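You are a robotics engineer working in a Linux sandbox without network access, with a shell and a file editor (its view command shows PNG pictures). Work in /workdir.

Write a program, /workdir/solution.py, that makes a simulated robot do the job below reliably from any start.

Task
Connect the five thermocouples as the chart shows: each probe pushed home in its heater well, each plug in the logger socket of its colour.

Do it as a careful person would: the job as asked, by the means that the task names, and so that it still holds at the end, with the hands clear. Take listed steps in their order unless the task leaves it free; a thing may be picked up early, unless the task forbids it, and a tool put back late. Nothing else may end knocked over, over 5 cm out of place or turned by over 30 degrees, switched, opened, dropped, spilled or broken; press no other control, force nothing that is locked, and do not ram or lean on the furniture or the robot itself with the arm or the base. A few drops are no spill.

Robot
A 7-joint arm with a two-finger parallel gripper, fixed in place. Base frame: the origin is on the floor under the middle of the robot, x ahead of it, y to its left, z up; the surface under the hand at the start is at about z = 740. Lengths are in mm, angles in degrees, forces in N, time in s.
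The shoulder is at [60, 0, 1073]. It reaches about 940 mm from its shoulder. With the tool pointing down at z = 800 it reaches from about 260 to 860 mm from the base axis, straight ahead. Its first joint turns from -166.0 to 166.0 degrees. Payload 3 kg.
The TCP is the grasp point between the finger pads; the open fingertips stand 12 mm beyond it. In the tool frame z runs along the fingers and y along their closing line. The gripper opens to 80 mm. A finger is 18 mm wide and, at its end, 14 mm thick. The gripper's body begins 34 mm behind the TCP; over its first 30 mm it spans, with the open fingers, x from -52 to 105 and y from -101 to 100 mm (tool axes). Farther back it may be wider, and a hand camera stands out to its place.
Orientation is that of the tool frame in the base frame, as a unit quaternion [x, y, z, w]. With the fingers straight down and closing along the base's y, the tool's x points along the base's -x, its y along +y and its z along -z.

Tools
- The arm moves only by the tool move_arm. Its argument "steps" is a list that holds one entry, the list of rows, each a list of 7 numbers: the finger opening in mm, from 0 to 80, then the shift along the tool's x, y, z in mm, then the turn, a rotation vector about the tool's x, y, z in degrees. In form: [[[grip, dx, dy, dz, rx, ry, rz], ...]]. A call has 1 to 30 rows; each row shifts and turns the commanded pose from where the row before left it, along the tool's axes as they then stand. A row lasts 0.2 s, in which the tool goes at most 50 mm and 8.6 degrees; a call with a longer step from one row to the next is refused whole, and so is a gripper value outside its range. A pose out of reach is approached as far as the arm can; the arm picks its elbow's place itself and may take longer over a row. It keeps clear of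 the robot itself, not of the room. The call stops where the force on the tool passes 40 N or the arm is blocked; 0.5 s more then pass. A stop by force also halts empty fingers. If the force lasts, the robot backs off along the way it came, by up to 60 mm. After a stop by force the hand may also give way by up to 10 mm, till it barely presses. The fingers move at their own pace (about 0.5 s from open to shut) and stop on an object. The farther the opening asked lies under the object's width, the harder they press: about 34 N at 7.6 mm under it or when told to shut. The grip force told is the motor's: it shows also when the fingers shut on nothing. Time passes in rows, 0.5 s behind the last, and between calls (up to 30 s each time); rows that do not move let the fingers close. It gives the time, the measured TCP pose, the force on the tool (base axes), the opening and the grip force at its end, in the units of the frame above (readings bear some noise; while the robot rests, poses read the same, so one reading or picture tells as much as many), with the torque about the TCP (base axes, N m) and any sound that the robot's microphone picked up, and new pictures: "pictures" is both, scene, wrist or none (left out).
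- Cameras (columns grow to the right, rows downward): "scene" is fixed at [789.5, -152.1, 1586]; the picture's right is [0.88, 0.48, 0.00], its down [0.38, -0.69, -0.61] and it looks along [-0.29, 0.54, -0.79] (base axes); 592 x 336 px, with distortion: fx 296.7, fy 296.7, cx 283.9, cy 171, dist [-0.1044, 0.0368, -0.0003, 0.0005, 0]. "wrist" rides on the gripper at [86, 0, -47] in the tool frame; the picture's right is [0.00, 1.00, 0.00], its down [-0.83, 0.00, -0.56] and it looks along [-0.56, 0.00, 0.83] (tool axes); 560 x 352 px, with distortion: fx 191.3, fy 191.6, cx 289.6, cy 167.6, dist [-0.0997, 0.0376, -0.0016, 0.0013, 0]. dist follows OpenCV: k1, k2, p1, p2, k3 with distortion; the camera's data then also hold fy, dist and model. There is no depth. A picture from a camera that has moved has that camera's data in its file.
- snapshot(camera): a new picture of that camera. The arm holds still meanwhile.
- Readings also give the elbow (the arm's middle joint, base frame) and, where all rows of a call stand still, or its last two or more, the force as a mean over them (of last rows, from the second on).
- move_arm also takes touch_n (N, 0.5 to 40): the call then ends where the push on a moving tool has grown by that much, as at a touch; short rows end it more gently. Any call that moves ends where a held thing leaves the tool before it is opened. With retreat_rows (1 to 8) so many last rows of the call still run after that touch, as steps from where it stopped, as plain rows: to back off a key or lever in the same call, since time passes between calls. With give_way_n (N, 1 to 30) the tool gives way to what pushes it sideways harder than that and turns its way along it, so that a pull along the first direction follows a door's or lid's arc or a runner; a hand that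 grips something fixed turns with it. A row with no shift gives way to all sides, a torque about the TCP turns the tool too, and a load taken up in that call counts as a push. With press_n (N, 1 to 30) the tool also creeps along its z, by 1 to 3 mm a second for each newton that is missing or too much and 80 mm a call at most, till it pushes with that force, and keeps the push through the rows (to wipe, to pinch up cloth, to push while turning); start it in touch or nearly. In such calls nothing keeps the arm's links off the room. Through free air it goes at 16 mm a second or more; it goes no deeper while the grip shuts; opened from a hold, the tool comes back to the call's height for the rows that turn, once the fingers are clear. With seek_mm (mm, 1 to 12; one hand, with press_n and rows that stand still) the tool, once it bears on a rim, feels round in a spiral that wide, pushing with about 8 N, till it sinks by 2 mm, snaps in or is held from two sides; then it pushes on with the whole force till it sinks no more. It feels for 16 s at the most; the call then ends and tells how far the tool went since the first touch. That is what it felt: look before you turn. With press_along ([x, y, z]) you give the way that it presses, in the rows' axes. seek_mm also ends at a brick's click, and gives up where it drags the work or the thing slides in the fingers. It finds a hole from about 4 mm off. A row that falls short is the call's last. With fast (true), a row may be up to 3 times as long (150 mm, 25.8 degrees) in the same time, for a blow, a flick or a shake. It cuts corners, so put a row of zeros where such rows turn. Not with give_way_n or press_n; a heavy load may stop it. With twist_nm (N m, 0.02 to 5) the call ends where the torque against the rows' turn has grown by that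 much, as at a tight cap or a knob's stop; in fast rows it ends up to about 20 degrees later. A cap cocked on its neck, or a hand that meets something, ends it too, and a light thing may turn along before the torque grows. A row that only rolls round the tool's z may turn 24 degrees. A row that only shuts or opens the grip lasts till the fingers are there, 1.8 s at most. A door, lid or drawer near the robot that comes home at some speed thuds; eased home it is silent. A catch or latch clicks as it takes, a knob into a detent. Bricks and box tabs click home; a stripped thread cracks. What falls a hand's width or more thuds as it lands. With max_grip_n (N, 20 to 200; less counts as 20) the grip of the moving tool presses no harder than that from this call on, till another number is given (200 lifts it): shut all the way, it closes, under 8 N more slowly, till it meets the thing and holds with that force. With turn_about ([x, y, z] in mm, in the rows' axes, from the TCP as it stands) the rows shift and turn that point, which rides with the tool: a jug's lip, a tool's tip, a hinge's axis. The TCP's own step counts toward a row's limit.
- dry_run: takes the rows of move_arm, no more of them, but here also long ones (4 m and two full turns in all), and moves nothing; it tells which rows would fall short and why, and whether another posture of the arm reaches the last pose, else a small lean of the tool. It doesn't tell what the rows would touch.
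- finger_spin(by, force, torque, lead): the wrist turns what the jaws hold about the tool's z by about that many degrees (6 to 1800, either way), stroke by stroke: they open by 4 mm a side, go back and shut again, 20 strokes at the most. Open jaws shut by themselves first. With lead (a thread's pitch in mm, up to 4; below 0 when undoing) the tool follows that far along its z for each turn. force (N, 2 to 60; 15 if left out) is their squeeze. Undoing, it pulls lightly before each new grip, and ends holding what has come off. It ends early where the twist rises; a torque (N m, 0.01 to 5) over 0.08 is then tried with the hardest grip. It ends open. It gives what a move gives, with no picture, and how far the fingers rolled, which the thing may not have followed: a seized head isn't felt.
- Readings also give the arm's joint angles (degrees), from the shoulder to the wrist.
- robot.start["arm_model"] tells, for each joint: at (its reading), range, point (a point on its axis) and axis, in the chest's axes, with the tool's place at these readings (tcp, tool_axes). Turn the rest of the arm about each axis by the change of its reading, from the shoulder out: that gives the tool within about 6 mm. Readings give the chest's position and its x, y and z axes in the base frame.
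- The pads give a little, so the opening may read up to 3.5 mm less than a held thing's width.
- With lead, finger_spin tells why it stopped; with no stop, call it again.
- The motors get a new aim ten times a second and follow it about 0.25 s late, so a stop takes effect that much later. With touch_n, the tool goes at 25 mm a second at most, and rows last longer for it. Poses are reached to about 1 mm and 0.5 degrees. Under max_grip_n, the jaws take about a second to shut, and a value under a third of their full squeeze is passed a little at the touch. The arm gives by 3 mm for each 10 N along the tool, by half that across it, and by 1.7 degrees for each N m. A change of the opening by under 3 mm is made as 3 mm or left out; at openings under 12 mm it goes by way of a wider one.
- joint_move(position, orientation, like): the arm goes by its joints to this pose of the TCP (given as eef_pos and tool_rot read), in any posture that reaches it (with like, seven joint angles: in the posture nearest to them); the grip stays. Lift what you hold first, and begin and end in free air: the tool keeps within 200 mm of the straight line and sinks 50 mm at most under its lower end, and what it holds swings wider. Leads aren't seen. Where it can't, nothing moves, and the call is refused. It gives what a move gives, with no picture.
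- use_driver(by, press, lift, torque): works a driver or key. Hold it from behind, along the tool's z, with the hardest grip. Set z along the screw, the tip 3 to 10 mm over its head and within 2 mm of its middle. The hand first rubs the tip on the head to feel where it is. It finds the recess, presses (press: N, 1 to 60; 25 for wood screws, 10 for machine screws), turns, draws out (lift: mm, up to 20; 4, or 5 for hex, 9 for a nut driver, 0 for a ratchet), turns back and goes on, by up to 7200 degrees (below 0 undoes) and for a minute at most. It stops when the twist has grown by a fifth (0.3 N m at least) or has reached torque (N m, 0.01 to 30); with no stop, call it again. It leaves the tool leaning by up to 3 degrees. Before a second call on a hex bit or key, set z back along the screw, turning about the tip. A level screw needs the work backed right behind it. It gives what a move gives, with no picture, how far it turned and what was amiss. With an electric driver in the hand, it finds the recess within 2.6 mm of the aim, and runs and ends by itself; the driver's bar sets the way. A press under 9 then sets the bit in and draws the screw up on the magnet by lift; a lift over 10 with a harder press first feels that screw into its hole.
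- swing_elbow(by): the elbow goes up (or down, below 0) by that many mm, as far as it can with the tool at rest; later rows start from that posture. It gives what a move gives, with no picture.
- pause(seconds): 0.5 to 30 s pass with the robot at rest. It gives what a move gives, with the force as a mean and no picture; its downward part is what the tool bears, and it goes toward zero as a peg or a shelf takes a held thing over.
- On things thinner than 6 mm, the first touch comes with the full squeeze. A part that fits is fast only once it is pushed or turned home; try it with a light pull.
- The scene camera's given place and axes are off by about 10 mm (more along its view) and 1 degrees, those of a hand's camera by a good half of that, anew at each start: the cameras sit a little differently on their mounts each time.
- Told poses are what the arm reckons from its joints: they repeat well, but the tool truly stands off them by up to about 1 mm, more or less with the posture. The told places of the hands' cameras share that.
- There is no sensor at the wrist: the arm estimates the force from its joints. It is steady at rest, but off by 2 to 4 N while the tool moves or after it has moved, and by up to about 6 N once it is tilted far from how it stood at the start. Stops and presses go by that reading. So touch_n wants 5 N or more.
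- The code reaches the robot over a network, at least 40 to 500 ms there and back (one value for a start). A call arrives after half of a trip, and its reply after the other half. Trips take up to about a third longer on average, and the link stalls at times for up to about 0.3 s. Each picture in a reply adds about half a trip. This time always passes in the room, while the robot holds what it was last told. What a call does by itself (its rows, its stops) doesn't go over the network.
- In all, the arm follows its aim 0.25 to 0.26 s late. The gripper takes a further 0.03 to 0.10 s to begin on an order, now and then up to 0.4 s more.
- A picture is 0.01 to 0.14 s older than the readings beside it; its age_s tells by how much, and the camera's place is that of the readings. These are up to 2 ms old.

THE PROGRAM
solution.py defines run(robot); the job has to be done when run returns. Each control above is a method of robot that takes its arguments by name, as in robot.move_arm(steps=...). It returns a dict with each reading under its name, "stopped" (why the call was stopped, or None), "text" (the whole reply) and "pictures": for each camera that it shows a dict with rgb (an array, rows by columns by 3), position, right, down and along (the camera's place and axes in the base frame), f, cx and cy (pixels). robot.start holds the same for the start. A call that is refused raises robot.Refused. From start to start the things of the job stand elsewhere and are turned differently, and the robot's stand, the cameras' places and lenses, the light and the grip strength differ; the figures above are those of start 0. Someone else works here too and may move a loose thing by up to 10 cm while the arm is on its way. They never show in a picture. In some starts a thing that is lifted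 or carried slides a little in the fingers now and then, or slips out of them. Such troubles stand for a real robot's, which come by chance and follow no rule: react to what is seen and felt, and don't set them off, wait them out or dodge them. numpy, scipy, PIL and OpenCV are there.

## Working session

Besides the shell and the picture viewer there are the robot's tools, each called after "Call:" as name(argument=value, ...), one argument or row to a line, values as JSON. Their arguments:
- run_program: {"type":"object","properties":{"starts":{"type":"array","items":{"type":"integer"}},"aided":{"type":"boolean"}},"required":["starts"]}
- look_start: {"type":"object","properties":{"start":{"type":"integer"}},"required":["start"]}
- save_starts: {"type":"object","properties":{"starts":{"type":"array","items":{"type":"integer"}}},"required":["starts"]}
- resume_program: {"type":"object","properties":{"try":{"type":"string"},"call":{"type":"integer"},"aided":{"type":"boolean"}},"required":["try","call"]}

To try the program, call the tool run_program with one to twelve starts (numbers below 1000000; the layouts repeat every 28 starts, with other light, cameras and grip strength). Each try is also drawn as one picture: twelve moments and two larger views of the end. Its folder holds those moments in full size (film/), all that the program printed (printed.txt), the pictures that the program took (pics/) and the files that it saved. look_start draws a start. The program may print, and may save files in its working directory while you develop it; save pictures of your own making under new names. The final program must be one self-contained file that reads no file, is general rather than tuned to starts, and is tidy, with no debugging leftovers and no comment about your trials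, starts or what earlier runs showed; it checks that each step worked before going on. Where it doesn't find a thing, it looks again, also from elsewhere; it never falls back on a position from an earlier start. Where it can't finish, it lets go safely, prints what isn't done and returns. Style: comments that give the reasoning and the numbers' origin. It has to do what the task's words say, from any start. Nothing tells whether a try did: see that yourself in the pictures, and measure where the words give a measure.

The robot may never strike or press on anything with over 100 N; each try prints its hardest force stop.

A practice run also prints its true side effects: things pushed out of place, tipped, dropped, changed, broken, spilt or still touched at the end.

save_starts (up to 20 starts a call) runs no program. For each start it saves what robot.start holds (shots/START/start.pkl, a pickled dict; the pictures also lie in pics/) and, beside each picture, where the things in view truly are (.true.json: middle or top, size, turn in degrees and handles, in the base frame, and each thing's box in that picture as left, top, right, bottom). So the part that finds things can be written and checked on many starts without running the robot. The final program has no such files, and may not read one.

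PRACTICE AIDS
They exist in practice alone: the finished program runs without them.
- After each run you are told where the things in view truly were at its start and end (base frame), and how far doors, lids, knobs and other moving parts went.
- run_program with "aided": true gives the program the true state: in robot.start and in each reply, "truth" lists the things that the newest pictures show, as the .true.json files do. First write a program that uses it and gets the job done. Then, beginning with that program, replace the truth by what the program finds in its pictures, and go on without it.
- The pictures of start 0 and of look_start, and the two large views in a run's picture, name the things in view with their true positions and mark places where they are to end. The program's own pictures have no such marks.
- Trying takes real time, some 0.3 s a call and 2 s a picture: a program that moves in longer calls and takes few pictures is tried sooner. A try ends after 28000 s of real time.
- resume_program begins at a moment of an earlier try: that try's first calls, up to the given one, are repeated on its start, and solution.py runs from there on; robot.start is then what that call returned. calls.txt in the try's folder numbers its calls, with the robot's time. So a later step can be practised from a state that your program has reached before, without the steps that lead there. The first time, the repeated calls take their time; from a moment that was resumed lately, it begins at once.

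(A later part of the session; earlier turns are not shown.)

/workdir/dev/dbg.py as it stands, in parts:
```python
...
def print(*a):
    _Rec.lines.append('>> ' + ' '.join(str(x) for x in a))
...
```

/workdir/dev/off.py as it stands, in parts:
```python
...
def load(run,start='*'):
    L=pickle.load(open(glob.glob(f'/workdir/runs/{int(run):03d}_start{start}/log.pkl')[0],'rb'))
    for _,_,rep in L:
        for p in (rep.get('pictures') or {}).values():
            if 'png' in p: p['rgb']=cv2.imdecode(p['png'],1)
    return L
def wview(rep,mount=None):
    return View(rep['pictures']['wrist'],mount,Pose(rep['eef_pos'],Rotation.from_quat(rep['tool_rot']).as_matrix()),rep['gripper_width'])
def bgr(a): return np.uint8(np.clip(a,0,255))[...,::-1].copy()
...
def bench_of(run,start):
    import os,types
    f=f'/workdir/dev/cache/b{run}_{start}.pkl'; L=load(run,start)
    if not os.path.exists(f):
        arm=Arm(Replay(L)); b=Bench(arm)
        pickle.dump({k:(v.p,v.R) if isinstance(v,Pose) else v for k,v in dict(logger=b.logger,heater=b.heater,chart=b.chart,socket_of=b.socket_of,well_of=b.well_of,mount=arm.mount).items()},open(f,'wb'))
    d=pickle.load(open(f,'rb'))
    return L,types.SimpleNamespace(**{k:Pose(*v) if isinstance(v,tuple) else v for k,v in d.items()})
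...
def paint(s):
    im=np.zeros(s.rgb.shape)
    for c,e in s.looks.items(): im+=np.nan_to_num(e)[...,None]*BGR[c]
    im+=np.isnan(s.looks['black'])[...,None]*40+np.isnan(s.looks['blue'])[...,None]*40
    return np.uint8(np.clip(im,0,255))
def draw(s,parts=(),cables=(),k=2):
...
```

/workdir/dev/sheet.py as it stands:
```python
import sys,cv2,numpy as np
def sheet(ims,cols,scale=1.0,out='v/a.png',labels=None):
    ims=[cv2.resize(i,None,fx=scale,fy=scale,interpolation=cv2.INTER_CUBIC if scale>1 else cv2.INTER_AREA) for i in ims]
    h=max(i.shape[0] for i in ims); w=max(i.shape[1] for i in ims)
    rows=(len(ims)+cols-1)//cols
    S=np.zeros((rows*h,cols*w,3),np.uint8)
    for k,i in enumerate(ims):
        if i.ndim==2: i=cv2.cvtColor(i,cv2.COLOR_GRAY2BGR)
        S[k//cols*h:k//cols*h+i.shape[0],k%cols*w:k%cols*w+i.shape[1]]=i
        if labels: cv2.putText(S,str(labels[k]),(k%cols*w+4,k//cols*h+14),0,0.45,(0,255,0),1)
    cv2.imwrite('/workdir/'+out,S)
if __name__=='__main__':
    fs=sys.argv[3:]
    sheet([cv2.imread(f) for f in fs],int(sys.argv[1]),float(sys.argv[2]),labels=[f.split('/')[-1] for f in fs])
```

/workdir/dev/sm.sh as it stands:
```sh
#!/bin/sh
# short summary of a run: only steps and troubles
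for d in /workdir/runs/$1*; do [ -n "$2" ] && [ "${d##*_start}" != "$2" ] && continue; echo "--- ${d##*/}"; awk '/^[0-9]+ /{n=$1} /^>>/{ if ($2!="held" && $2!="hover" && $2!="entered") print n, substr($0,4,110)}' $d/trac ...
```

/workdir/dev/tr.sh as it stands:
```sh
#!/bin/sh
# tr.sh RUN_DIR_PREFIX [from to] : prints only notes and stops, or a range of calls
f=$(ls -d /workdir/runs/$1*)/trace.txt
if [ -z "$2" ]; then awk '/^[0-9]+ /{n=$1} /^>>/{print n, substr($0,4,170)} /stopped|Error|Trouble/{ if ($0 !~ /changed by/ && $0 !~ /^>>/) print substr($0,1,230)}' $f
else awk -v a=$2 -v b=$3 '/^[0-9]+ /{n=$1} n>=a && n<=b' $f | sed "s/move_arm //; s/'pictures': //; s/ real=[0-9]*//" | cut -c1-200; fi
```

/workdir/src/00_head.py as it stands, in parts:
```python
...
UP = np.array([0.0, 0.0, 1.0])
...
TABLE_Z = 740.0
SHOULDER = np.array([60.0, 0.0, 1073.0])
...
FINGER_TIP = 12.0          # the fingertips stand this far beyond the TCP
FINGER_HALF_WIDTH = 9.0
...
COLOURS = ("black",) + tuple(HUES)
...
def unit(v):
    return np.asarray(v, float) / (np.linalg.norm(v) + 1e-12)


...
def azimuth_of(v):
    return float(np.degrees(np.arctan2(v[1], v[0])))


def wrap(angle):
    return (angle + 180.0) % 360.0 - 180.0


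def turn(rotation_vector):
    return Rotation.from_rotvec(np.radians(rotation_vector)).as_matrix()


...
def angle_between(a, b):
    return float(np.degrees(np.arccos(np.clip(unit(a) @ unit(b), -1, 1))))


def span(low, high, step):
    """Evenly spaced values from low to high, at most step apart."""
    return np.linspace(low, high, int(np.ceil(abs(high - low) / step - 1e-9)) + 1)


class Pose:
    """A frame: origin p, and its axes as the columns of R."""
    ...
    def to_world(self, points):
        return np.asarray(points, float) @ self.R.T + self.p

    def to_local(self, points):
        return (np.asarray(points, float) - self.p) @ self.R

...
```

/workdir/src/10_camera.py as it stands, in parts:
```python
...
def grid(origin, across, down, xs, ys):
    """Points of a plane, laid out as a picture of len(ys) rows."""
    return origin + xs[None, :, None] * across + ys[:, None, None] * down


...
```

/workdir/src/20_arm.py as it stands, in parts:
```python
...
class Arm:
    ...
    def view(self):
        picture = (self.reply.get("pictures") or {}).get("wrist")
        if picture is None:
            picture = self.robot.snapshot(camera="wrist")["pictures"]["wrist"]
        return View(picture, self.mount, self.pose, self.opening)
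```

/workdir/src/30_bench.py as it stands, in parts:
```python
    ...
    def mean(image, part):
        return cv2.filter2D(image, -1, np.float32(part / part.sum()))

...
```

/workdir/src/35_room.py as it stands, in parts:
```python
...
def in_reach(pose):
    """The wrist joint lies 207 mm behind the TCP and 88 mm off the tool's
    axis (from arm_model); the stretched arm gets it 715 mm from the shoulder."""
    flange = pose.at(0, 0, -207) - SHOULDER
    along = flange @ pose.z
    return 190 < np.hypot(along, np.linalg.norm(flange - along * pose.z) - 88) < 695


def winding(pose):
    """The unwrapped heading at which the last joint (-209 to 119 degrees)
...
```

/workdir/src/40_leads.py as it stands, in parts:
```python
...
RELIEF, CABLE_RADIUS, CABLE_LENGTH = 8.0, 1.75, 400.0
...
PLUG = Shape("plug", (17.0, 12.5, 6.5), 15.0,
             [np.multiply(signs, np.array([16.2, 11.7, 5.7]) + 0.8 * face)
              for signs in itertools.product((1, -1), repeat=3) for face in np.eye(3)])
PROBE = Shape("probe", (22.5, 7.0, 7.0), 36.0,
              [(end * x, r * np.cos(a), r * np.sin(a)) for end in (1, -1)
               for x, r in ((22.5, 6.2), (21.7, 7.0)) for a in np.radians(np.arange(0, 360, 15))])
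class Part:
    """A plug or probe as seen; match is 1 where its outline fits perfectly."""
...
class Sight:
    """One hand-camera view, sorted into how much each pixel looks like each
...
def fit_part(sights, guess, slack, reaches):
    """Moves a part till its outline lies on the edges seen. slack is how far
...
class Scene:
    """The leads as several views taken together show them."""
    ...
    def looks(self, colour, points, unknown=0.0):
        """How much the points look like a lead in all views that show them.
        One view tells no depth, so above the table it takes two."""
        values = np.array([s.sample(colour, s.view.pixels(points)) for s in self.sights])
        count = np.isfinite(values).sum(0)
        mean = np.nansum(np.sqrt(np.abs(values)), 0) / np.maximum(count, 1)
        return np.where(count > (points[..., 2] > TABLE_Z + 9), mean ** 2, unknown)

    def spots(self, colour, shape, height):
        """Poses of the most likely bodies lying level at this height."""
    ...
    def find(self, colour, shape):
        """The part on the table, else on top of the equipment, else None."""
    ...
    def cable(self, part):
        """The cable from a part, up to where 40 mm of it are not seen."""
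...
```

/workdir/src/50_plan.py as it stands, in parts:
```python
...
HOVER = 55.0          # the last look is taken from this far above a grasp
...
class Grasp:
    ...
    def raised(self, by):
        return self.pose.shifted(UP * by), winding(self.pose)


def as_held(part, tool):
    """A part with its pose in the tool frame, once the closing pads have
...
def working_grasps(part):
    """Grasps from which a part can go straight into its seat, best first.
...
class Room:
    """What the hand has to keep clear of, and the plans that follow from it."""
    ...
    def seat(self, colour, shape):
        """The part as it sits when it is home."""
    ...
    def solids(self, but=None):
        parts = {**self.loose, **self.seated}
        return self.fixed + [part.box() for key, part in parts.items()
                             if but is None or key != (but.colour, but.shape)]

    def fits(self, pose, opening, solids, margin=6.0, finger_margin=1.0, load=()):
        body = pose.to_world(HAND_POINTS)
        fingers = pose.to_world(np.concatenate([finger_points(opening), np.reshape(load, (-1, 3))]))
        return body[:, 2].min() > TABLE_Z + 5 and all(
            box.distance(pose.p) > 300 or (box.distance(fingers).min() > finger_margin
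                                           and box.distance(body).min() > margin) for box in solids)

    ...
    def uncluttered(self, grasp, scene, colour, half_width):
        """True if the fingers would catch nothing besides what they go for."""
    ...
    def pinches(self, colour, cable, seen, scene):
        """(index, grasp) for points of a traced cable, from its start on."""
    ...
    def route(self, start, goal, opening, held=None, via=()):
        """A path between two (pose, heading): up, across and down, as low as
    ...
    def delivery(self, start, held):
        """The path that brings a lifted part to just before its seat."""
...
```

View /workdir/v/a.png

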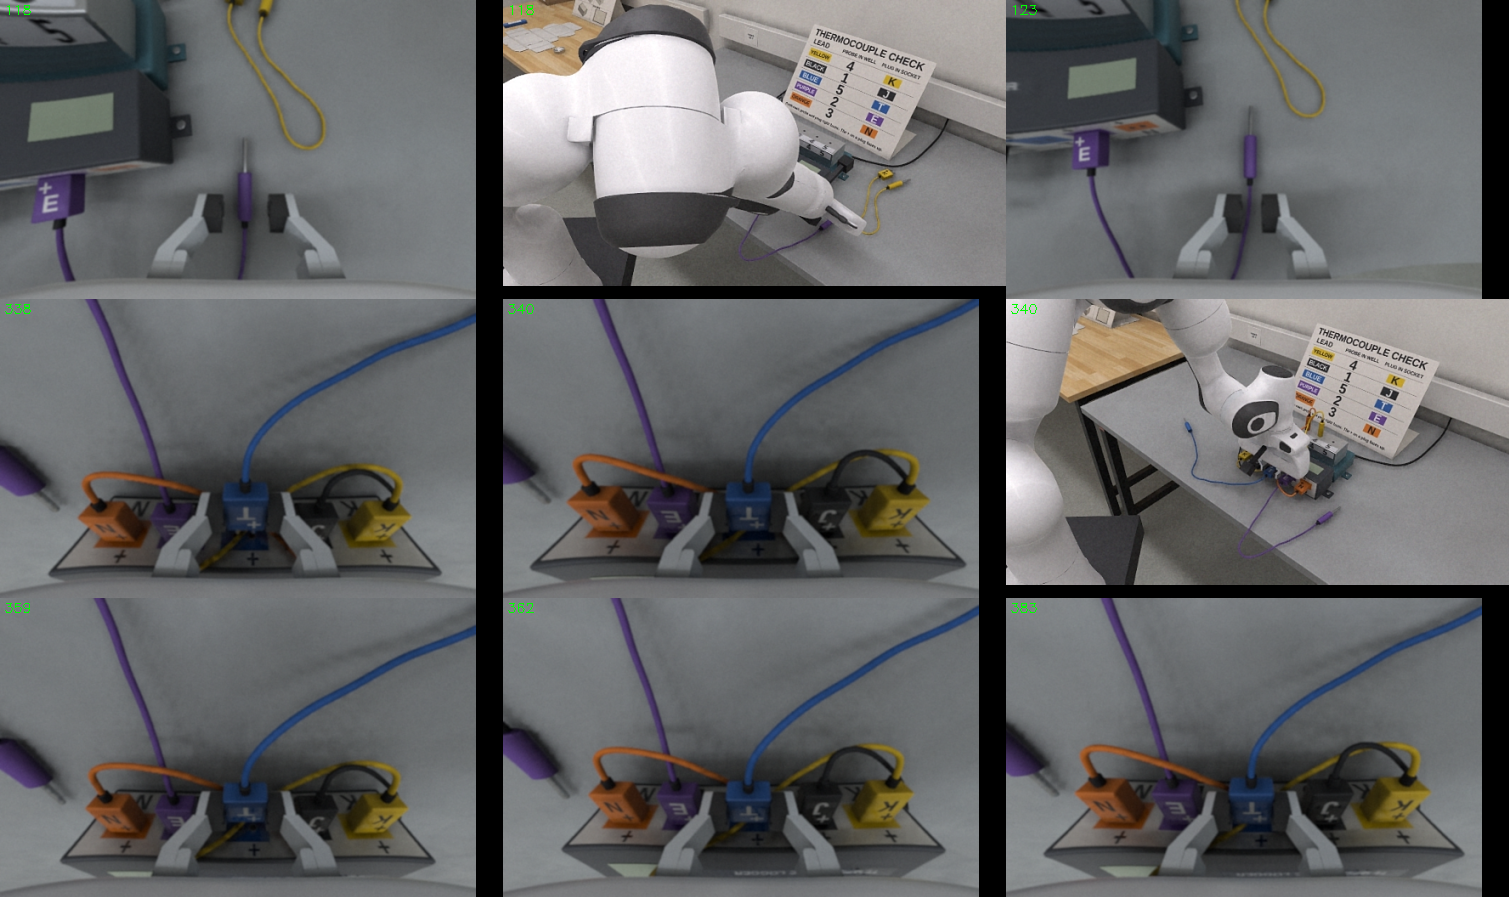

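```bash
cd /workdir/dev && cat > fin.py <<'E'
from off import *
ims=[];lab=[]
for st in sys.argv[2:]:
    L=load(sys.argv[1],st)
    R=[r for n,k,r in L if (r.get('pictures') or {}).get('wrist')]
    for r,(y0,y1) in ((R[-5],(60,290)),(R[-2],(10,240))):
        ims.append(cv2.resize(bgr(r['pictures']['wrist']['rgb'])[y0:y1,90:420][::-1,::-1],None,fx=1.2,fy=1.2,interpolation=cv2.INTER_CUBIC)); lab.append(st)
sheet(ims,4,1,labels=lab)
E
python3 fin.py 13 0 7 8 9 11; cd ..; dev/sm.sh 013 8 | cut -c1-90
```

```text
--- 013_start8
21 == black plug [-9 190 6] -11 0.81 T[-1 -1 0] t90
32 pushed -1.4 [-25.4 -2.4 3.9] snap
37 == black probe [-27 231 6] 4 0.88 T[-1 -1 1] t90
51 pushed -1.0 [-19.1 -2.1 -4.5] snap
56 == purple plug [154 -212 7] 6 0.87 T[-2 -1 0] t90
57 tow [6 -209 12] [-156 -90 0]
72 == purple plug [-15 -240 7] 28 0.87 T[-2 0 -1] t90
83 pushed -2.0 [-26.9 0.3 6.7] snap
88 == purple probe [43 -243 6] -5 0.91 T[-2 -1 1] t90
94 purple probe: the fingers are 0.0 mm apart
100 == purple probe [43 -243 7] -5 0.92 T[-1 -1 1] t90
113 sought 12.4 clock: 333.6
114 pushed -6.7 [-11.6 1.7 0.3] 
115 purple probe: it did not snap home
120 while laying it back: the fingers came down on something
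128 == purple probe [46 -250 6] -61 0.9 T[0 -3 1] t90
132 shift [80 -300 7] -45.0
145 == purple probe [81 -297 7] -82 0.9 T[2 -1 0] t90
157 pushed 0.4 [-19.3 0.1 -2.1] snap
164 == orange plug [71 292 7] 7 0.72 T[-2 -1 -1] t90
175 pushed -0.9 [-28.3 0.2 9.4] snap
180 == orange probe [6 245 8] 59 0.9 T[-2 0 -1] t90
184 shift [-100 240 7] 0.0
197 == orange probe [-96 241 7] 81 0.9 T[-1 0 0] t90
201 shift [-60 260 7] 30.0
216 == orange probe [-59 259 7] 99 0.91 T[0 1 0] t90
228 pushed 1.7 [-21.9 -1.6 3.5] 
229 orange probe: it did not snap home
240 == orange probe [-54 266 7] 108 0.9 T[0 1 0] t90
252 pushed -0.5 [-18.7 -3 -3.1] snap
257 == yellow plug [-5 -288 8] 30 0.88 T[-2 -1 -2] t90
258 tow [-39 -308 12] [-28 28 0]
269 == yellow plug [-34 -258 8] 36 0.9 T[-1 0 -2] t90
280 sought 9.6 clock: 762.1
281 pushed -1.2 [-27.1 1.9 6.2] snap
286 == yellow probe [-14 -262 9] -66 0.9 T[0 -1 -2] t90
290 shift [-80 -260 7] -15.0
305 == yellow probe [-78 -259 8] -79 0.91 T[1 -1 -1] t90
309 shift [-120 -260 7] 0.0
322 == yellow probe [-120 -258 8] -79 0.91 T[1 -1 -1] t90
326 shift [-80 -260 7] 0.0
339 == yellow probe [-78 -259 8] -78 0.9 T[1 -1 -1] t90
343 shift [-120 -240 7] 0.0
356 == yellow probe [-120 -240 8] -78 0.91 T[1 0 -1] t90
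360 shift [-80 -260 7] -15.0
388 blue plug: it is nowhere to be seen
405 blue plug: it is nowhere to be seen
422 blue plug: it is nowhere to be seen
439 blue plug: it is nowhere to be seen
459 blue plug: it is nowhere to be seen
464 == blue probe [-84 113 8] 160 0.89 T[2 1 0] t84
468 shift [-120 220 7] -15.0
481 == blue probe [-119 221 9] 145 0.89 T[1 1 0] t84
493 sought 11.6 clock: 1317.1
494 pushed -0.8 [-15.8 1.4 3.1] snap
505 seated 8
```

View /workdir/v/a.png

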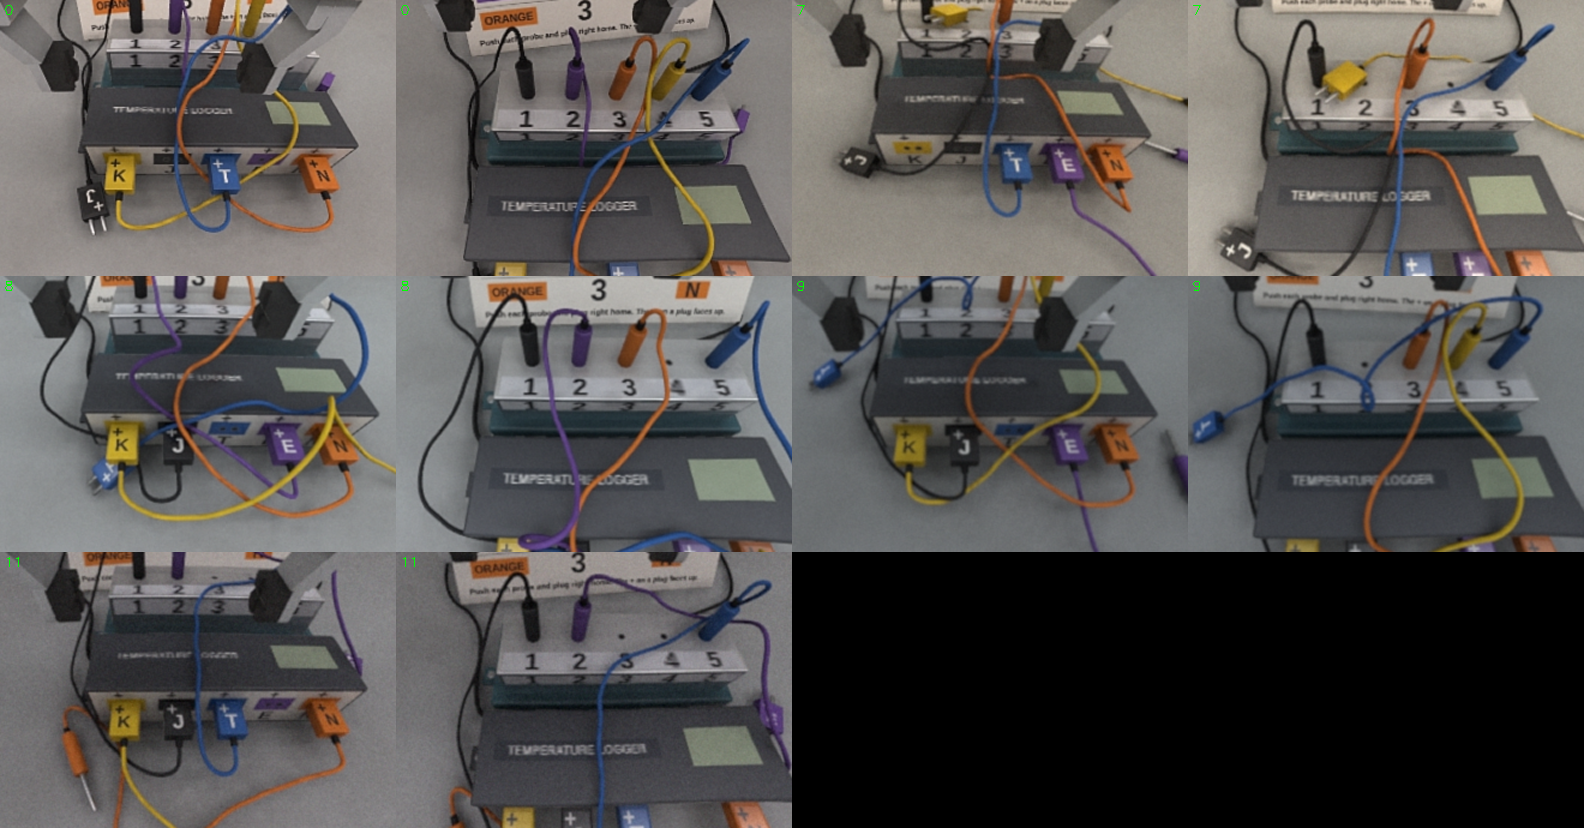

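```bash
cd /workdir && cat > dev/t7.py <<'E'
from off import *
for st in sys.argv[2:]:
    L=load(sys.argv[1],st); last=L[0][2]; seen=set()
    for i,(n,k,r) in enumerate(L):
        if n=='dry_run':
            w=str(r.get('would fall short') or '')
            if 'row' in w and L[i-1][0]!='dry_run':
                import re
                P=Pose(last['eef_pos'],Rotation.from_quat(last['tool_rot']).as_matrix()); Ps=[]
                for row in k['steps'][0]:
                    P=P@Pose(row[1:4],turn(row[4:])); Ps.append(P)
                low=int(np.argmin([p.p[2] for p in Ps])); g=Ps[low]
                print(st,i,'n=%d low=%d d=%.0f rel=%.0f'%(len(Ps),low+1,np.linalg.norm((g.p-SHOULDER)[:2]),wrap(azimuth_of(g.z)-azimuth_of(g.p-SHOULDER))),w[:150])
        elif 'eef_pos' in r: last=r
E
cd dev; python3 t7.py 13 0 6 7 8 9 10 11 | cut -c1-190
```

```text
(no output)
```

```bash
cd /workdir && python3 - <<'E'
import pickle
s=pickle.load(open('shots/0/start.pkl','rb'))
print(s['arm_model'])
E
ls dev
```

```text
{'at': [68.6, -7.58, 18.4, 136.89, 3.13, 50.2, 84.87], 'range': [[-164.0, 164.0], [-99.0, 99.0], [-164.0, 164.0], [6.0, 174.0], [-164.0, 164.0], [-33.0, 179.0], [-209.0, 119.0]], 'point': [[60.0, 0.0, 0.0], [60.0, 0.0, 0.0], [44.8, -38.8, 313.2], [48.9, 42.9, 323.6], [75.5, 390.2, 141.9], [75.5, 390.2, 141.9], [83.4, 478.1, 35.1]], 'axis': [[0.0, 0.0, 1.0], [-0.9311, 0.3648, 0.0], [-0.0481, -0.1228, 0.9913], [-0.9976, 0.0549, -0.0416], [0.0688, 0.7668, -0.6382], [-0.996, 0.0897, 0.0004], [-0.0002, 0.0025, -1.0]], 'slides': [False, False, False, False, False, False, False], 'tcp': [83.4, 478.3, -64.9], 'tool_axes': [[-1.0, 0.0003, 0.0002], [0.0003, 1.0, 0.0025], [-0.0002, 0.0025, -1.0]]}
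ba.pkl
ba2.pkl
build.sh
cache
dbg.py
e1.py
e2.py
e3.py
ed.py
fin.py
lib0.py
loggers.pkl
m1.py
m2.py
m3.py
m4.py
m5.py
m6.py
main1.py
main2.py
off.py
pic.py
sheet.py
sm.sh
t1.py
t2.py
t3.py
t4.py
t5.py
t6.py
t7.py
tr.sh
```

```bash
cd /workdir && cat runs/013*/trace.txt | grep ' dry ' | cut -d' ' -f3- | sed 's/[0-9]\+/N/g' | sort | uniq -c | sort -rn | head -8; cd dev; python3 - <<'E'
from off import *
L=load(13,8)
for i,(n,k,r) in enumerate(L):
    if n=='dry_run' and 'every' not in r['text']: print({a:b for a,b in r.items() if a not in('truth','pictures')}); break
E
cd ..; dev/tr.sh 013_start8 286 291;  dev/tr.sh 013_start8 360 366
```

```text
    325 every row is in reach
286 n=6 {'wrist'} t=778.3 p=[586.2, 240.5, 943.1] F=[0.6, 0.4, 1.5] w=79.7 q=[44, 15, -20, 119, 7, 46, -25]  
>> == yellow probe [ -14. -262.    9.] -66 0.9 T[ 0 -1 -2] y-110.0 t90
287 dry every row is in reach
288 dry every row is in reach
289 dry every row is in reach
290 dry every row is in reach
>> shift [ -80. -260.    7.] -15.0
291 n=16 {'both'} t=785.8 p=[577.3, 251.0, 807.1] F=[1.4, 0.5, 0.5] w=23.8 q=[49, 31, -22, 120, 22, 31, 30]  
>> hover 0.82 [-0.   0.8 -0.1] -0.0
360 dry every row is in reach
>> shift [ -80. -260.    7.] -15.0
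361 n=18 {'both'} t=914.8 p=[487.2, 190.4, 808.2] F=[1.3, 1.0, 1.3] w=23.6 q=[36, 17, -10, 143, 9, 19, 49]  
>> hover 0.83 [-0.1  0.8 -0.1] -0.4
362 n=3 {} t=916.4 p=[486.6, 192.4, 768.8] F=[-0.6, 0.4, 0.4] w=23.6 q=[34, 24, -8, 141, 12, 14, 47]  
363 n=7 {'touch_n': 9} t=918.5 p=[486.8, 192.2, 752.6] F=[-0.8, 0.6, 2.1] w=23.6 q=[33, 27, -6, 140, 13, 12, 47]  
364 n=1 {} t=919.6 p=[486.8, 192.3, 752.6] F=[-0.8, 0.7, 1.9] w=12.6 q=[33, 27, -6, 140, 13, 12, 47]  
365 n=7 {'both'} t=921.7 p=[486.4, 192.5, 807.7] F=[0.7, 1.1, -0.5] w=12.6 q=[36, 18, -10, 142, 9, 20, 50]  
>> held 0.66 [ 1.   0.7 -1.5] [0.  1.7 0.1] T[ 1  0 -1] y-123.0 t90
366 n=5 {} t=923.8 p=[529.3, 204.7, 784.2] F=[-0.2, 0.7, 0.7] w=12.6 q=[36, 26, -11, 133, 14, 20, 60]  
```

```bash
cd /workdir/dev && cat >> off.py <<'E'
def debug(*a): pass
def truly(*a): return ''
PICTURES='wrist'
def pose_of(r): return Pose(r['eef_pos'],Rotation.from_quat(r['tool_rot']).as_matrix())
def state(run,start,call,n=3):
    """bench, scene, room and arm stop as they were at the survey that ended with this call"""
    import re
    L,b=bench_of(run,start)
    idx=[i for i in range(call+1) if (L[i][2].get('pictures') or {}).get('wrist') and not (i+1<=call and L[i+1][0]=='joint_move')][-n:]
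    sc=Scene([Sight(wview(L[i][2],b.mount),b) for i in idx],b); room=Room(b); k=None; c=0
    for l in open(glob.glob(f'/workdir/runs/{int(run):03d}_start{start}/trace.txt')[0]):
        if l[0].isdigit(): c=int(l.split()[0])
        if c>call: break
        if l.startswith('>> =='): w=l.split(); k=(w[2],PLUG if w[3]=='plug' else PROBE)
        if l.startswith('>> pushed') and 'snap' in l: room.seated[k]=room.seat(*k)
    for key in itertools.product(COLOURS,(PLUG,PROBE)):
        if key not in room.seated:
            p=sc.find(*key)
            if p: room.loose[key]=p
    P=pose_of(L[call][2])
    return L,b,sc,room,(P,winding(P)),room.loose.get(k)
E
python3 - <<'E'
from off import *
import traceback
for st,c in ((8,305),(8,197),(9,205),(9,292),(0,206)):
    L,b,sc,room,here,p=state(13,st,c)
    g=next(working_grasps(p)); S=room.solids(p)
    print(st,c,in_reach(g.pose),winding(g.pose),room.fits(g.pose,g.opening,S),room.uncluttered(g,sc,p.colour,7),end=' ')
    try: room.route(here,g.raised(HOVER),80); print('route',end=' '); room.delivery(g.raised(HOVER),as_held(p,g.pose)); print('deliv')
    except Trouble as t: print(t)
E
```

```text
8 305 True 146.4530402910848 True False route deliv
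8 197 True -54.05922166595846 True False route deliv
9 205 True -83.56706590276039 True False route deliv
9 292 True 149.838425073836 True False route deliv
0 206 True 162.9742722601195 False True route deliv
```

```bash
cd /workdir/dev && python3 - <<'E'
from off import *
ims=[]
for st,c in ((8,305),(8,197),(9,205),(0,33),(0,93),(8,375)):
    L,b,sc,room,here,p=state(13,st,c)
    ims.append(draw(sc.sights[1],room.loose.values(),[sc.cable(p)[0]] if p else [],1)); 
    ims.append(paint(sc.sights[1]))
    if c<200 and st==0 or c>370: continue
    g=next(working_grasps(p)); pose=g.pose
    tips = pose.to_world([[-FINGER_HALF_WIDTH, 0, FINGER_TIP], [FINGER_HALF_WIDTH, 0, FINGER_TIP]])
    lowest = tips[:, 2].min(); middle = tips[tips[:, 2] < lowest + 4].mean(0)
    ys = span(-g.opening / 2 - 14, g.opening / 2 + 14, 1.5)
    floor = grid(middle * [1, 1, 0] + UP * max(lowest - 3, TABLE_Z + CABLE_RADIUS), pose.y, unit(np.cross(pose.y, UP)), ys, span(-11, 11, 1.5))
    for n in COLOURS:
        v=sc.looks(n,floor).max(0)
        if v.max()>.2: print(n,''.join(str(min(9,int(x*10))) for x in v))
sheet(ims,4,0.72)
E
```

```text
yellow 000000000014899999999973000000000000000
orange 000000000000000389999999997310000000000
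orange 000000000000001479999999996310000000000
```

View /workdir/v/a.png

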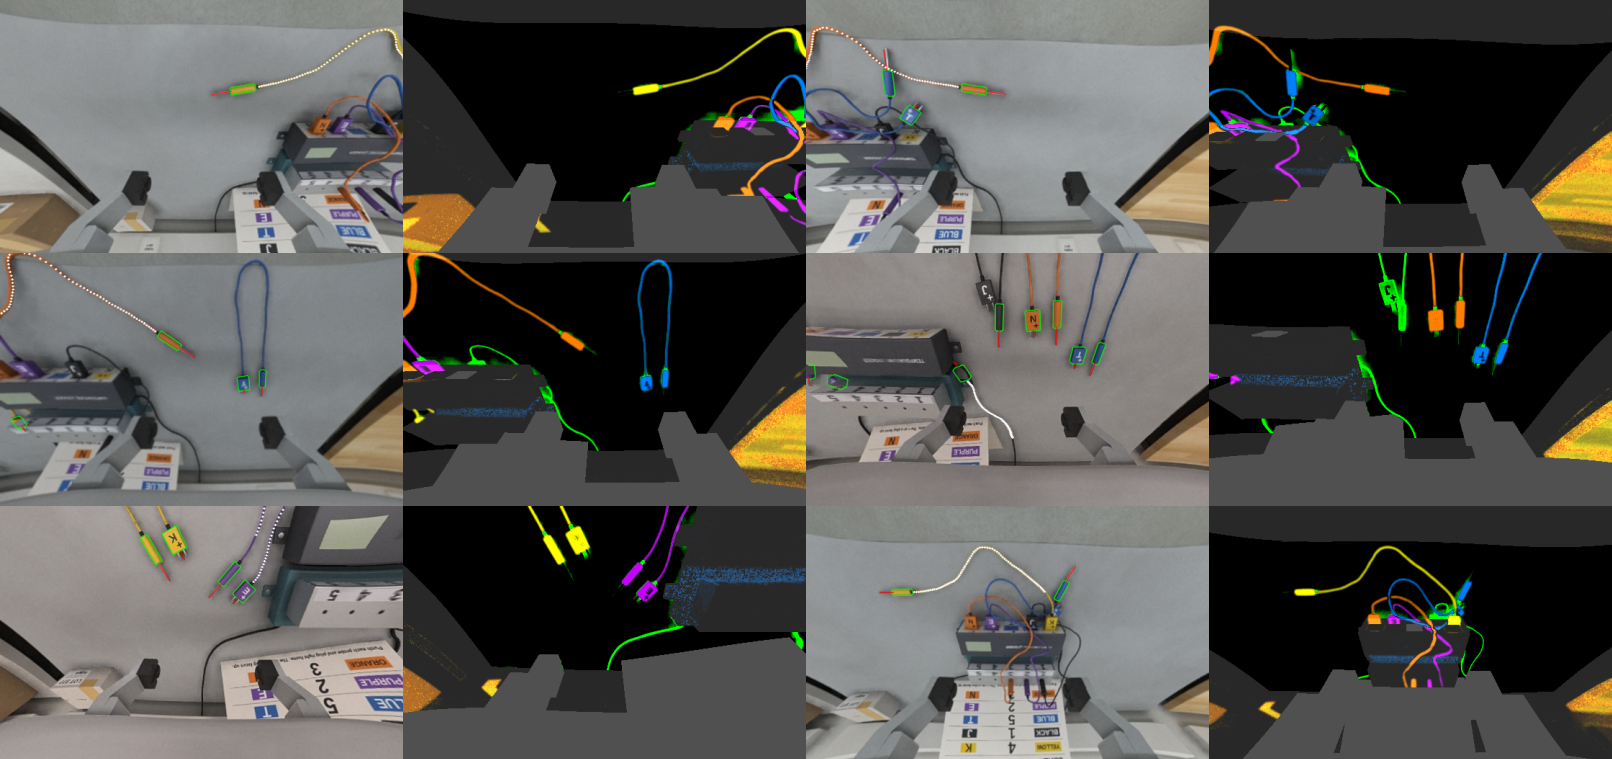

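```bash
cd /workdir/dev && python3 - <<'E'
from off import *
L=load(13,8); ims=[]
for c in (163,166,170,171):
    while 'wrist' not in (L[c][2].get('pictures') or {}): c+=1
    ims.append(bgr(L[c][2]['pictures']['wrist']['rgb']))
L,b,sc,room,here,p=state(13,0,33)
s=sc.sights[1]
ims.append(cv2.resize(bgr(s.view.rgb)[20:196,110:390],None,fx=2,fy=2,interpolation=cv2.INTER_CUBIC)); ims.append(cv2.resize(paint(s)[20:196,110:390],None,fx=2,fy=2))
for P in sc.spots('black',PLUG,6.5):
    f=fit_part(sc.sights,Part('black',PLUG,P),(9,9,6,2,2,20),(4,3,2,1.5)); print(b.logger.to_local(P.p).round(),round(azimuth_of(P.x)-45),b.logger.to_local(f.pose.p).round(),round(azimuth_of(f.pose.x)-45),f.match)
sheet(ims,3,0.9)
L,b,sc,room,here,p=state(13,0,93)
cable,seen=sc.cable(p); print(len(cable)); print([(i,b.logger.to_local(g.pose.p).round()[:2].tolist()) for i,g in room.pinches('purple',cable,seen,sc)])
E
```

```text
[ 96. 146.   6.] 0 [103. 144.   8.] 21 0.6134191308991225
[-14. 232.   6.] 0 [-13. 230.   3.] -5 0.41040477422529875
[-60. 216.   6.] 10 [-60. 216.   5.] 13 0.6109715524260082
[-46. 230.   6.] 0 [-48. 229.   3.] 8 0.43977652518374083
75
[(39, [-66.0, -117.0]), (41, [-75.0, -119.0]), (43, [-83.0, -126.0]), (49, [-78.0, -153.0]), (51, [-71.0, -159.0]), (53, [-62.0, -165.0]), (55, [-53.0, -167.0]), (57, [-43.0, -170.0]), (59, [-33.0, -171.0])]
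```

View /workdir/v/a.png

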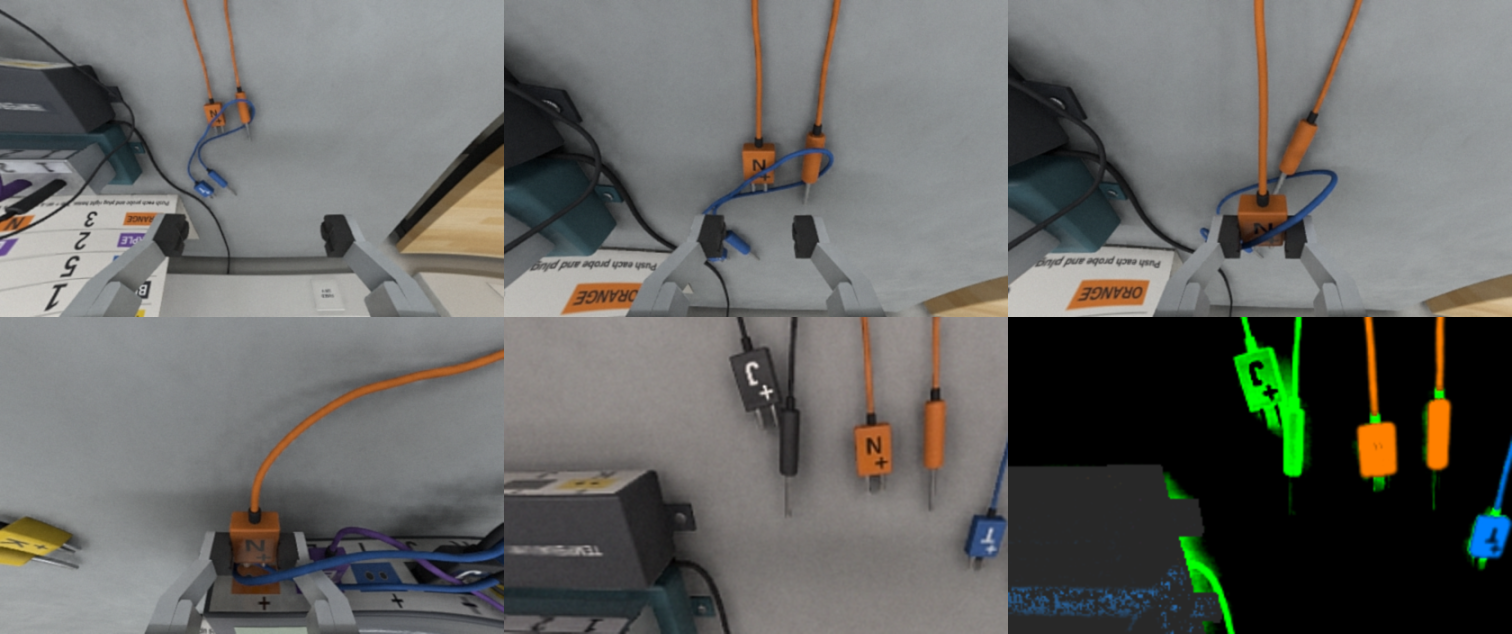

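```bash
cd /workdir/dev && cat > t7.py <<'E'
from off import *
for d in sorted(glob.glob(f'/workdir/runs/{int(sys.argv[1]):03d}_*')):
    st=d.split('start')[1]; L=pickle.load(open(d+'/log.pkl','rb')); s=''
    for i,(n,k,r) in enumerate(L):
        if n=='move_arm' and k.get('touch_n') in (9,26):
            g=pose_of(r)
            if angle_between(g.z,-UP)<35: continue
            t='d=%.0f rel=%.0f %s'%(np.linalg.norm((g.p-SHOULDER)[:2]),wrap(azimuth_of(g.z)-azimuth_of(g.p-SHOULDER)),' '.join('%d'%q for q in r['joint angles']))
            if g.p[2]<820: s=f'{st}:{i} '+t
            elif k['touch_n']==26: print(s,'|',t,r.get('heard',''))
E
python3 t7.py 13; cd ..; dev/tr.sh 013_start8 107 114;  dev/tr.sh 013_start8 226 228; dev/tr.sh 013_start0 198 200
```

```text
0:79 d=571 rel=-12 27 43 35 124 -148 33 -43 | d=684 rel=-5 72 42 -29 118 -24 -25 39 snap
0:140 d=737 rel=-13 55 73 -52 92 -48 -25 -82 | d=682 rel=-1 56 38 -13 120 -14 -23 20 snap
0:174 d=562 rel=46 20 50 47 121 91 5 22 | d=683 rel=2 42 39 -1 120 -7 -26 5 snap
0:230 d=525 rel=-34 33 33 -15 128 -125 25 -15 | d=686 rel=5 24 40 16 120 5 -24 -18 snap
0:264 d=641 rel=33 22 68 57 117 37 -18 75 | d=691 rel=9 11 43 26 118 8 -23 -30 snap
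1:59 d=549 rel=-20 52 35 19 127 -143 32 -28 | d=703 rel=-12 87 41 -36 116 -23 -18 48 
10:54 d=676 rel=-14 96 70 -52 110 -32 -32 -97 | d=787 rel=3 36 51 6 95 3 -10 -9 
11:56 d=573 rel=-3 15 53 47 123 -154 32 -60 | d=690 rel=-8 90 52 -50 112 -45 -28 76 snap
11:112 d=558 rel=33 10 35 13 122 124 24 18 | d=684 rel=-5 72 42 -27 119 -19 -24 35 snap
11:221 d=551 rel=73 54 37 12 120 68 40 34 | d=682 rel=-2 50 38 -2 121 1 -25 2 
11:243 d=550 rel=96 55 41 9 111 46 54 35 | d=681 rel=-2 50 39 -3 121 1 -27 2 
11:387 d=634 rel=23 65 44 17 106 135 13 16 | d=684 rel=5 7 48 43 116 37 -29 -60 
11:411 d=630 rel=66 83 44 -10 106 82 49 41 | d=683 rel=5 75 42 -33 105 128 16 -111 
11:435 d=630 rel=96 65 51 6 92 44 60 41 | d=685 rel=5 16 43 29 119 19 -27 -36 snap
2:69 d=618 rel=-14 49 40 7 111 -146 20 -27 | d=731 rel=-0 51 44 -10 109 -16 -20 20 snap
2:125 d=706 rel=50 -10 55 29 96 57 18 61 | d=733 rel=3 42 44 -4 108 -20 -19 17 snap
6:54 d=568 rel=-15 31 41 31 124 -146 33 -40 | d=684 rel=-5 71 42 -28 119 -22 -25 37 
7:75 d=475 rel=-51 77 28 -9 136 -105 35 -18 | d=631 rel=-1 35 35 13 130 12 -31 -14 snap
7:136 d=600 rel=87 11 45 -8 103 63 60 35 | d=634 rel=3 24 33 19 131 10 -28 -19 
7:161 d=599 rel=92 21 48 -20 100 67 68 32 | d=633 rel=3 12 37 35 129 25 -30 -38 
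7:187 d=598 rel=93 17 47 -16 100 63 67 32 | d=633 rel=4 18 34 27 131 16 -29 -28 
7:213 d=596 rel=95 9 46 -7 100 57 63 34 | d=633 rel=4 25 33 17 131 5 -29 -15 
7:294 d=461 rel=79 20 35 33 135 56 32 31 | d=635 rel=7 23 35 12 130 -4 -30 -8 snap
7:443 d=668 rel=29 38 50 27 99 114 7 26 | d=652 rel=14 -16 52 56 122 37 -28 -76 snap
8:42 d=606 rel=-25 67 39 7 115 -131 26 -31 | d=700 rel=-13 87 45 -35 115 -19 -19 47 snap
8:105 d=618 rel=12 -36 74 56 113 -146 24 -100 | d=689 rel=-9 27 40 24 104 -117 13 108 
8:149 d=675 rel=-63 18 50 17 97 -85 52 -47 | d=690 rel=-10 17 44 37 106 -124 21 108 snap
8:220 d=596 rel=65 25 55 46 119 29 16 63 | d=686 rel=-6 83 48 -43 116 -35 -28 60 
8:244 d=604 rel=74 41 47 30 111 45 33 50 | d=686 rel=-6 75 43 -29 119 -18 -25 36 snap
8:485 d=527 rel=110 42 45 26 111 21 55 40 | d=684 rel=1 48 38 -8 120 -13 -24 13 snap
9:54 d=498 rel=11 -31 76 59 136 -157 34 -100 | d=681 rel=-1 0 47 43 106 -129 16 100 snap
9:244 d=492 rel=38 31 32 23 133 124 25 8 | d=687 rel=7 24 39 13 119 -3 -22 -9 snap
9:314 d=491 rel=-9 -43 50 53 140 -155 43 -56 | d=693 rel=10 29 40 -1 115 -33 -23 19 snap
9:437 d=642 rel=-52 75 43 -1 107 -90 34 -42 | d=700 rel=14 1 45 36 115 24 -17 -51 snap
107 n=7 {'both'} t=299.8 p=[599.6, 299.1, 810.6] F=[0.4, 2.3, -1.0] w=12.4 q=[-38, 66, 59, 117, -138, 22, -102]  
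>> held 0.74 [-0.4 -0.2  7.2] [ 0.   2.8 -0.3] T[0 0 0] y-49.0 t98
108 n=20 {} t=304.9 p=[489.5, 446.6, 911.0] F=[0.5, -0.7, 0.1] w=12.4 q=[-5, 39, 57, 109, -41, 54, -57]  
109 n=20 {'both'} t=309.6 p=[426.0, 529.8, 911.3] F=[-1.4, 1.5, 0.7] w=12.4 q=[39, 25, 10, 114, -113, 6, 113]  
>> held 0.19 [ 0.1  0.4 -0.1] [-0.  -0.1 -4.4] T[ 0 -1 -1] y135.0 t11
110 n=5 {} t=311.7 p=[461.6, 564.7, 906.1] F=[-2.0, 0.2, 0.2] w=12.4 q=[40, 31, 8, 106, -99, 5, 99]  
111 n=5 {'both'} t=313.5 p=[461.4, 565.1, 895.5] F=[0.2, 0.7, 0.0] w=12.4 q=[40, 33, 8, 105, -104, 5, 103]  
>> held 0.08 [2.  0.1 0.3] [-0.  -0.2 -0.7] T[0 0 0] y135.0 t11
112 n=11 {'touch_n': 9} t=316.5 p=[461.4, 565.5, 890.0] F=[0.1, 1.7, 0.6] w=12.4 q=[40, 34, 9, 104, -107, 6, 106]  stopped in row 10: the force on the tool changed by as much as was ask
>> entered 1.5 [-0.6  1.1  1.3]
113 n=5 {'press_n': 10, 'seek_mm': 5, 'press_along': [0.6842121598337225, 0.0025229947948214315, 0.7292786537620156]} t=333.6 p=[458.3, 561.2, 879.1] F=[2.0, 0.6, 7.2] w=12.2 q=[38, 35, 11, 104, -111,
>> sought 12.4 clock: 333.6
eef_pos: [458.3, 561.2, 879.1]
tool_rot: [-0.362, 0.857, 0.141, 0.338]
wrist_force: [2.0, 0.6, 7.2]
mean force: [0.47, 1.7, 7.26]
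wrist_torque: [-0.24, 0.16, 0.0]
gripper_width: 12.2
grasp_force: 38.5
joint angles: [38.5, 35.0, 11.4, 104.7, -111.7, 6.9, 108.8]
elbow: [244.1, 167.0, 1285
114 n=26 {'both', 'touch_n': 26} t=339.5 p=[457.3, 562.4, 848.9] F=[-1.0, 1.4, 11.6] w=12.4 q=[27, 40, 24, 104, -117, 13, 108]  
>> pushed -6.7 [-11.6   1.7   0.3] 
226 n=5 {'both'} t=605.6 p=[490.8, 535.0, 893.9] F=[0.7, 1.2, 1.0] w=12.6 q=[81, 40, -40, 116, -44, -23, 61]  
>> held 0.29 [ 1.1 -0.1 -1.5] [ 0.  -1.1  1.7] T[0 0 0] y135.0 t2
227 n=11 {'touch_n': 9} t=608.8 p=[491.2, 534.6, 881.5] F=[-0.4, 1.9, 1.6] w=12.6 q=[82, 43, -42, 116, -41, -24, 61]  
>> entered 9.0 [-1.6  1.6  1.1]
228 n=29 {'both', 'touch_n': 26} t=615.4 p=[490.7, 533.5, 856.1] F=[3.6, 1.4, 21.9] w=12.6 q=[83, 48, -43, 116, -35, -28, 60]  
>> pushed 1.7 [-21.9  -1.6   3.5] 
198 n=5 {'both'} t=493.5 p=[378.7, 415.0, 782.1] F=[-1.1, 0.9, 0.1] w=24.0 q=[46, 27, 5, 131, -6, 21, 12]  
>> held 0.78 [-2.1  1.3  0.2] [-0.   0.1 -1.5] T[ 0  0 -1] y-45.0 t90
199 n=11 {'touch_n': 9} t=495.8 p=[381.3, 418.0, 782.0] F=[-0.7, -1.1, 1.2] w=24.0 q=[47, 27, 4, 130, -6, 21, 12]  stopped in row 8: the force on the tool changed by as much as was aske
>> entered 0.5 [-1.3 -0.3  1.2]
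200 n=5 {'press_n': 10, 'seek_mm': 5, 'press_along': [-0.9999863239951415, -0.0040898371620260235, 0.0032596095889997926]} t=499.7 p=[389.0, 423.8, 783.2] F=[1.1, -0.1, 0.0] w=24.0 q=[46, 28, 4, 128, 
>> sought 10.0 clock: 499.7
eef_pos: [389.0, 423.8, 783.2]
tool_rot: [-0.381, 0.925, -0.002, -0.001]
wrist_force: [1.1, -0.1, 0.0]
mean force: [-2.97, -5.23, 1.69]
wrist_torque: [-0.13, -0.1, 0.16]
gripper_width: 24.0
grasp_force: 33.9
joint angles: [46.7, 28.5, 4.8, 128.4, -6.3, 23.5, 12.0]
elbow: [208.0, 167.1, 
```

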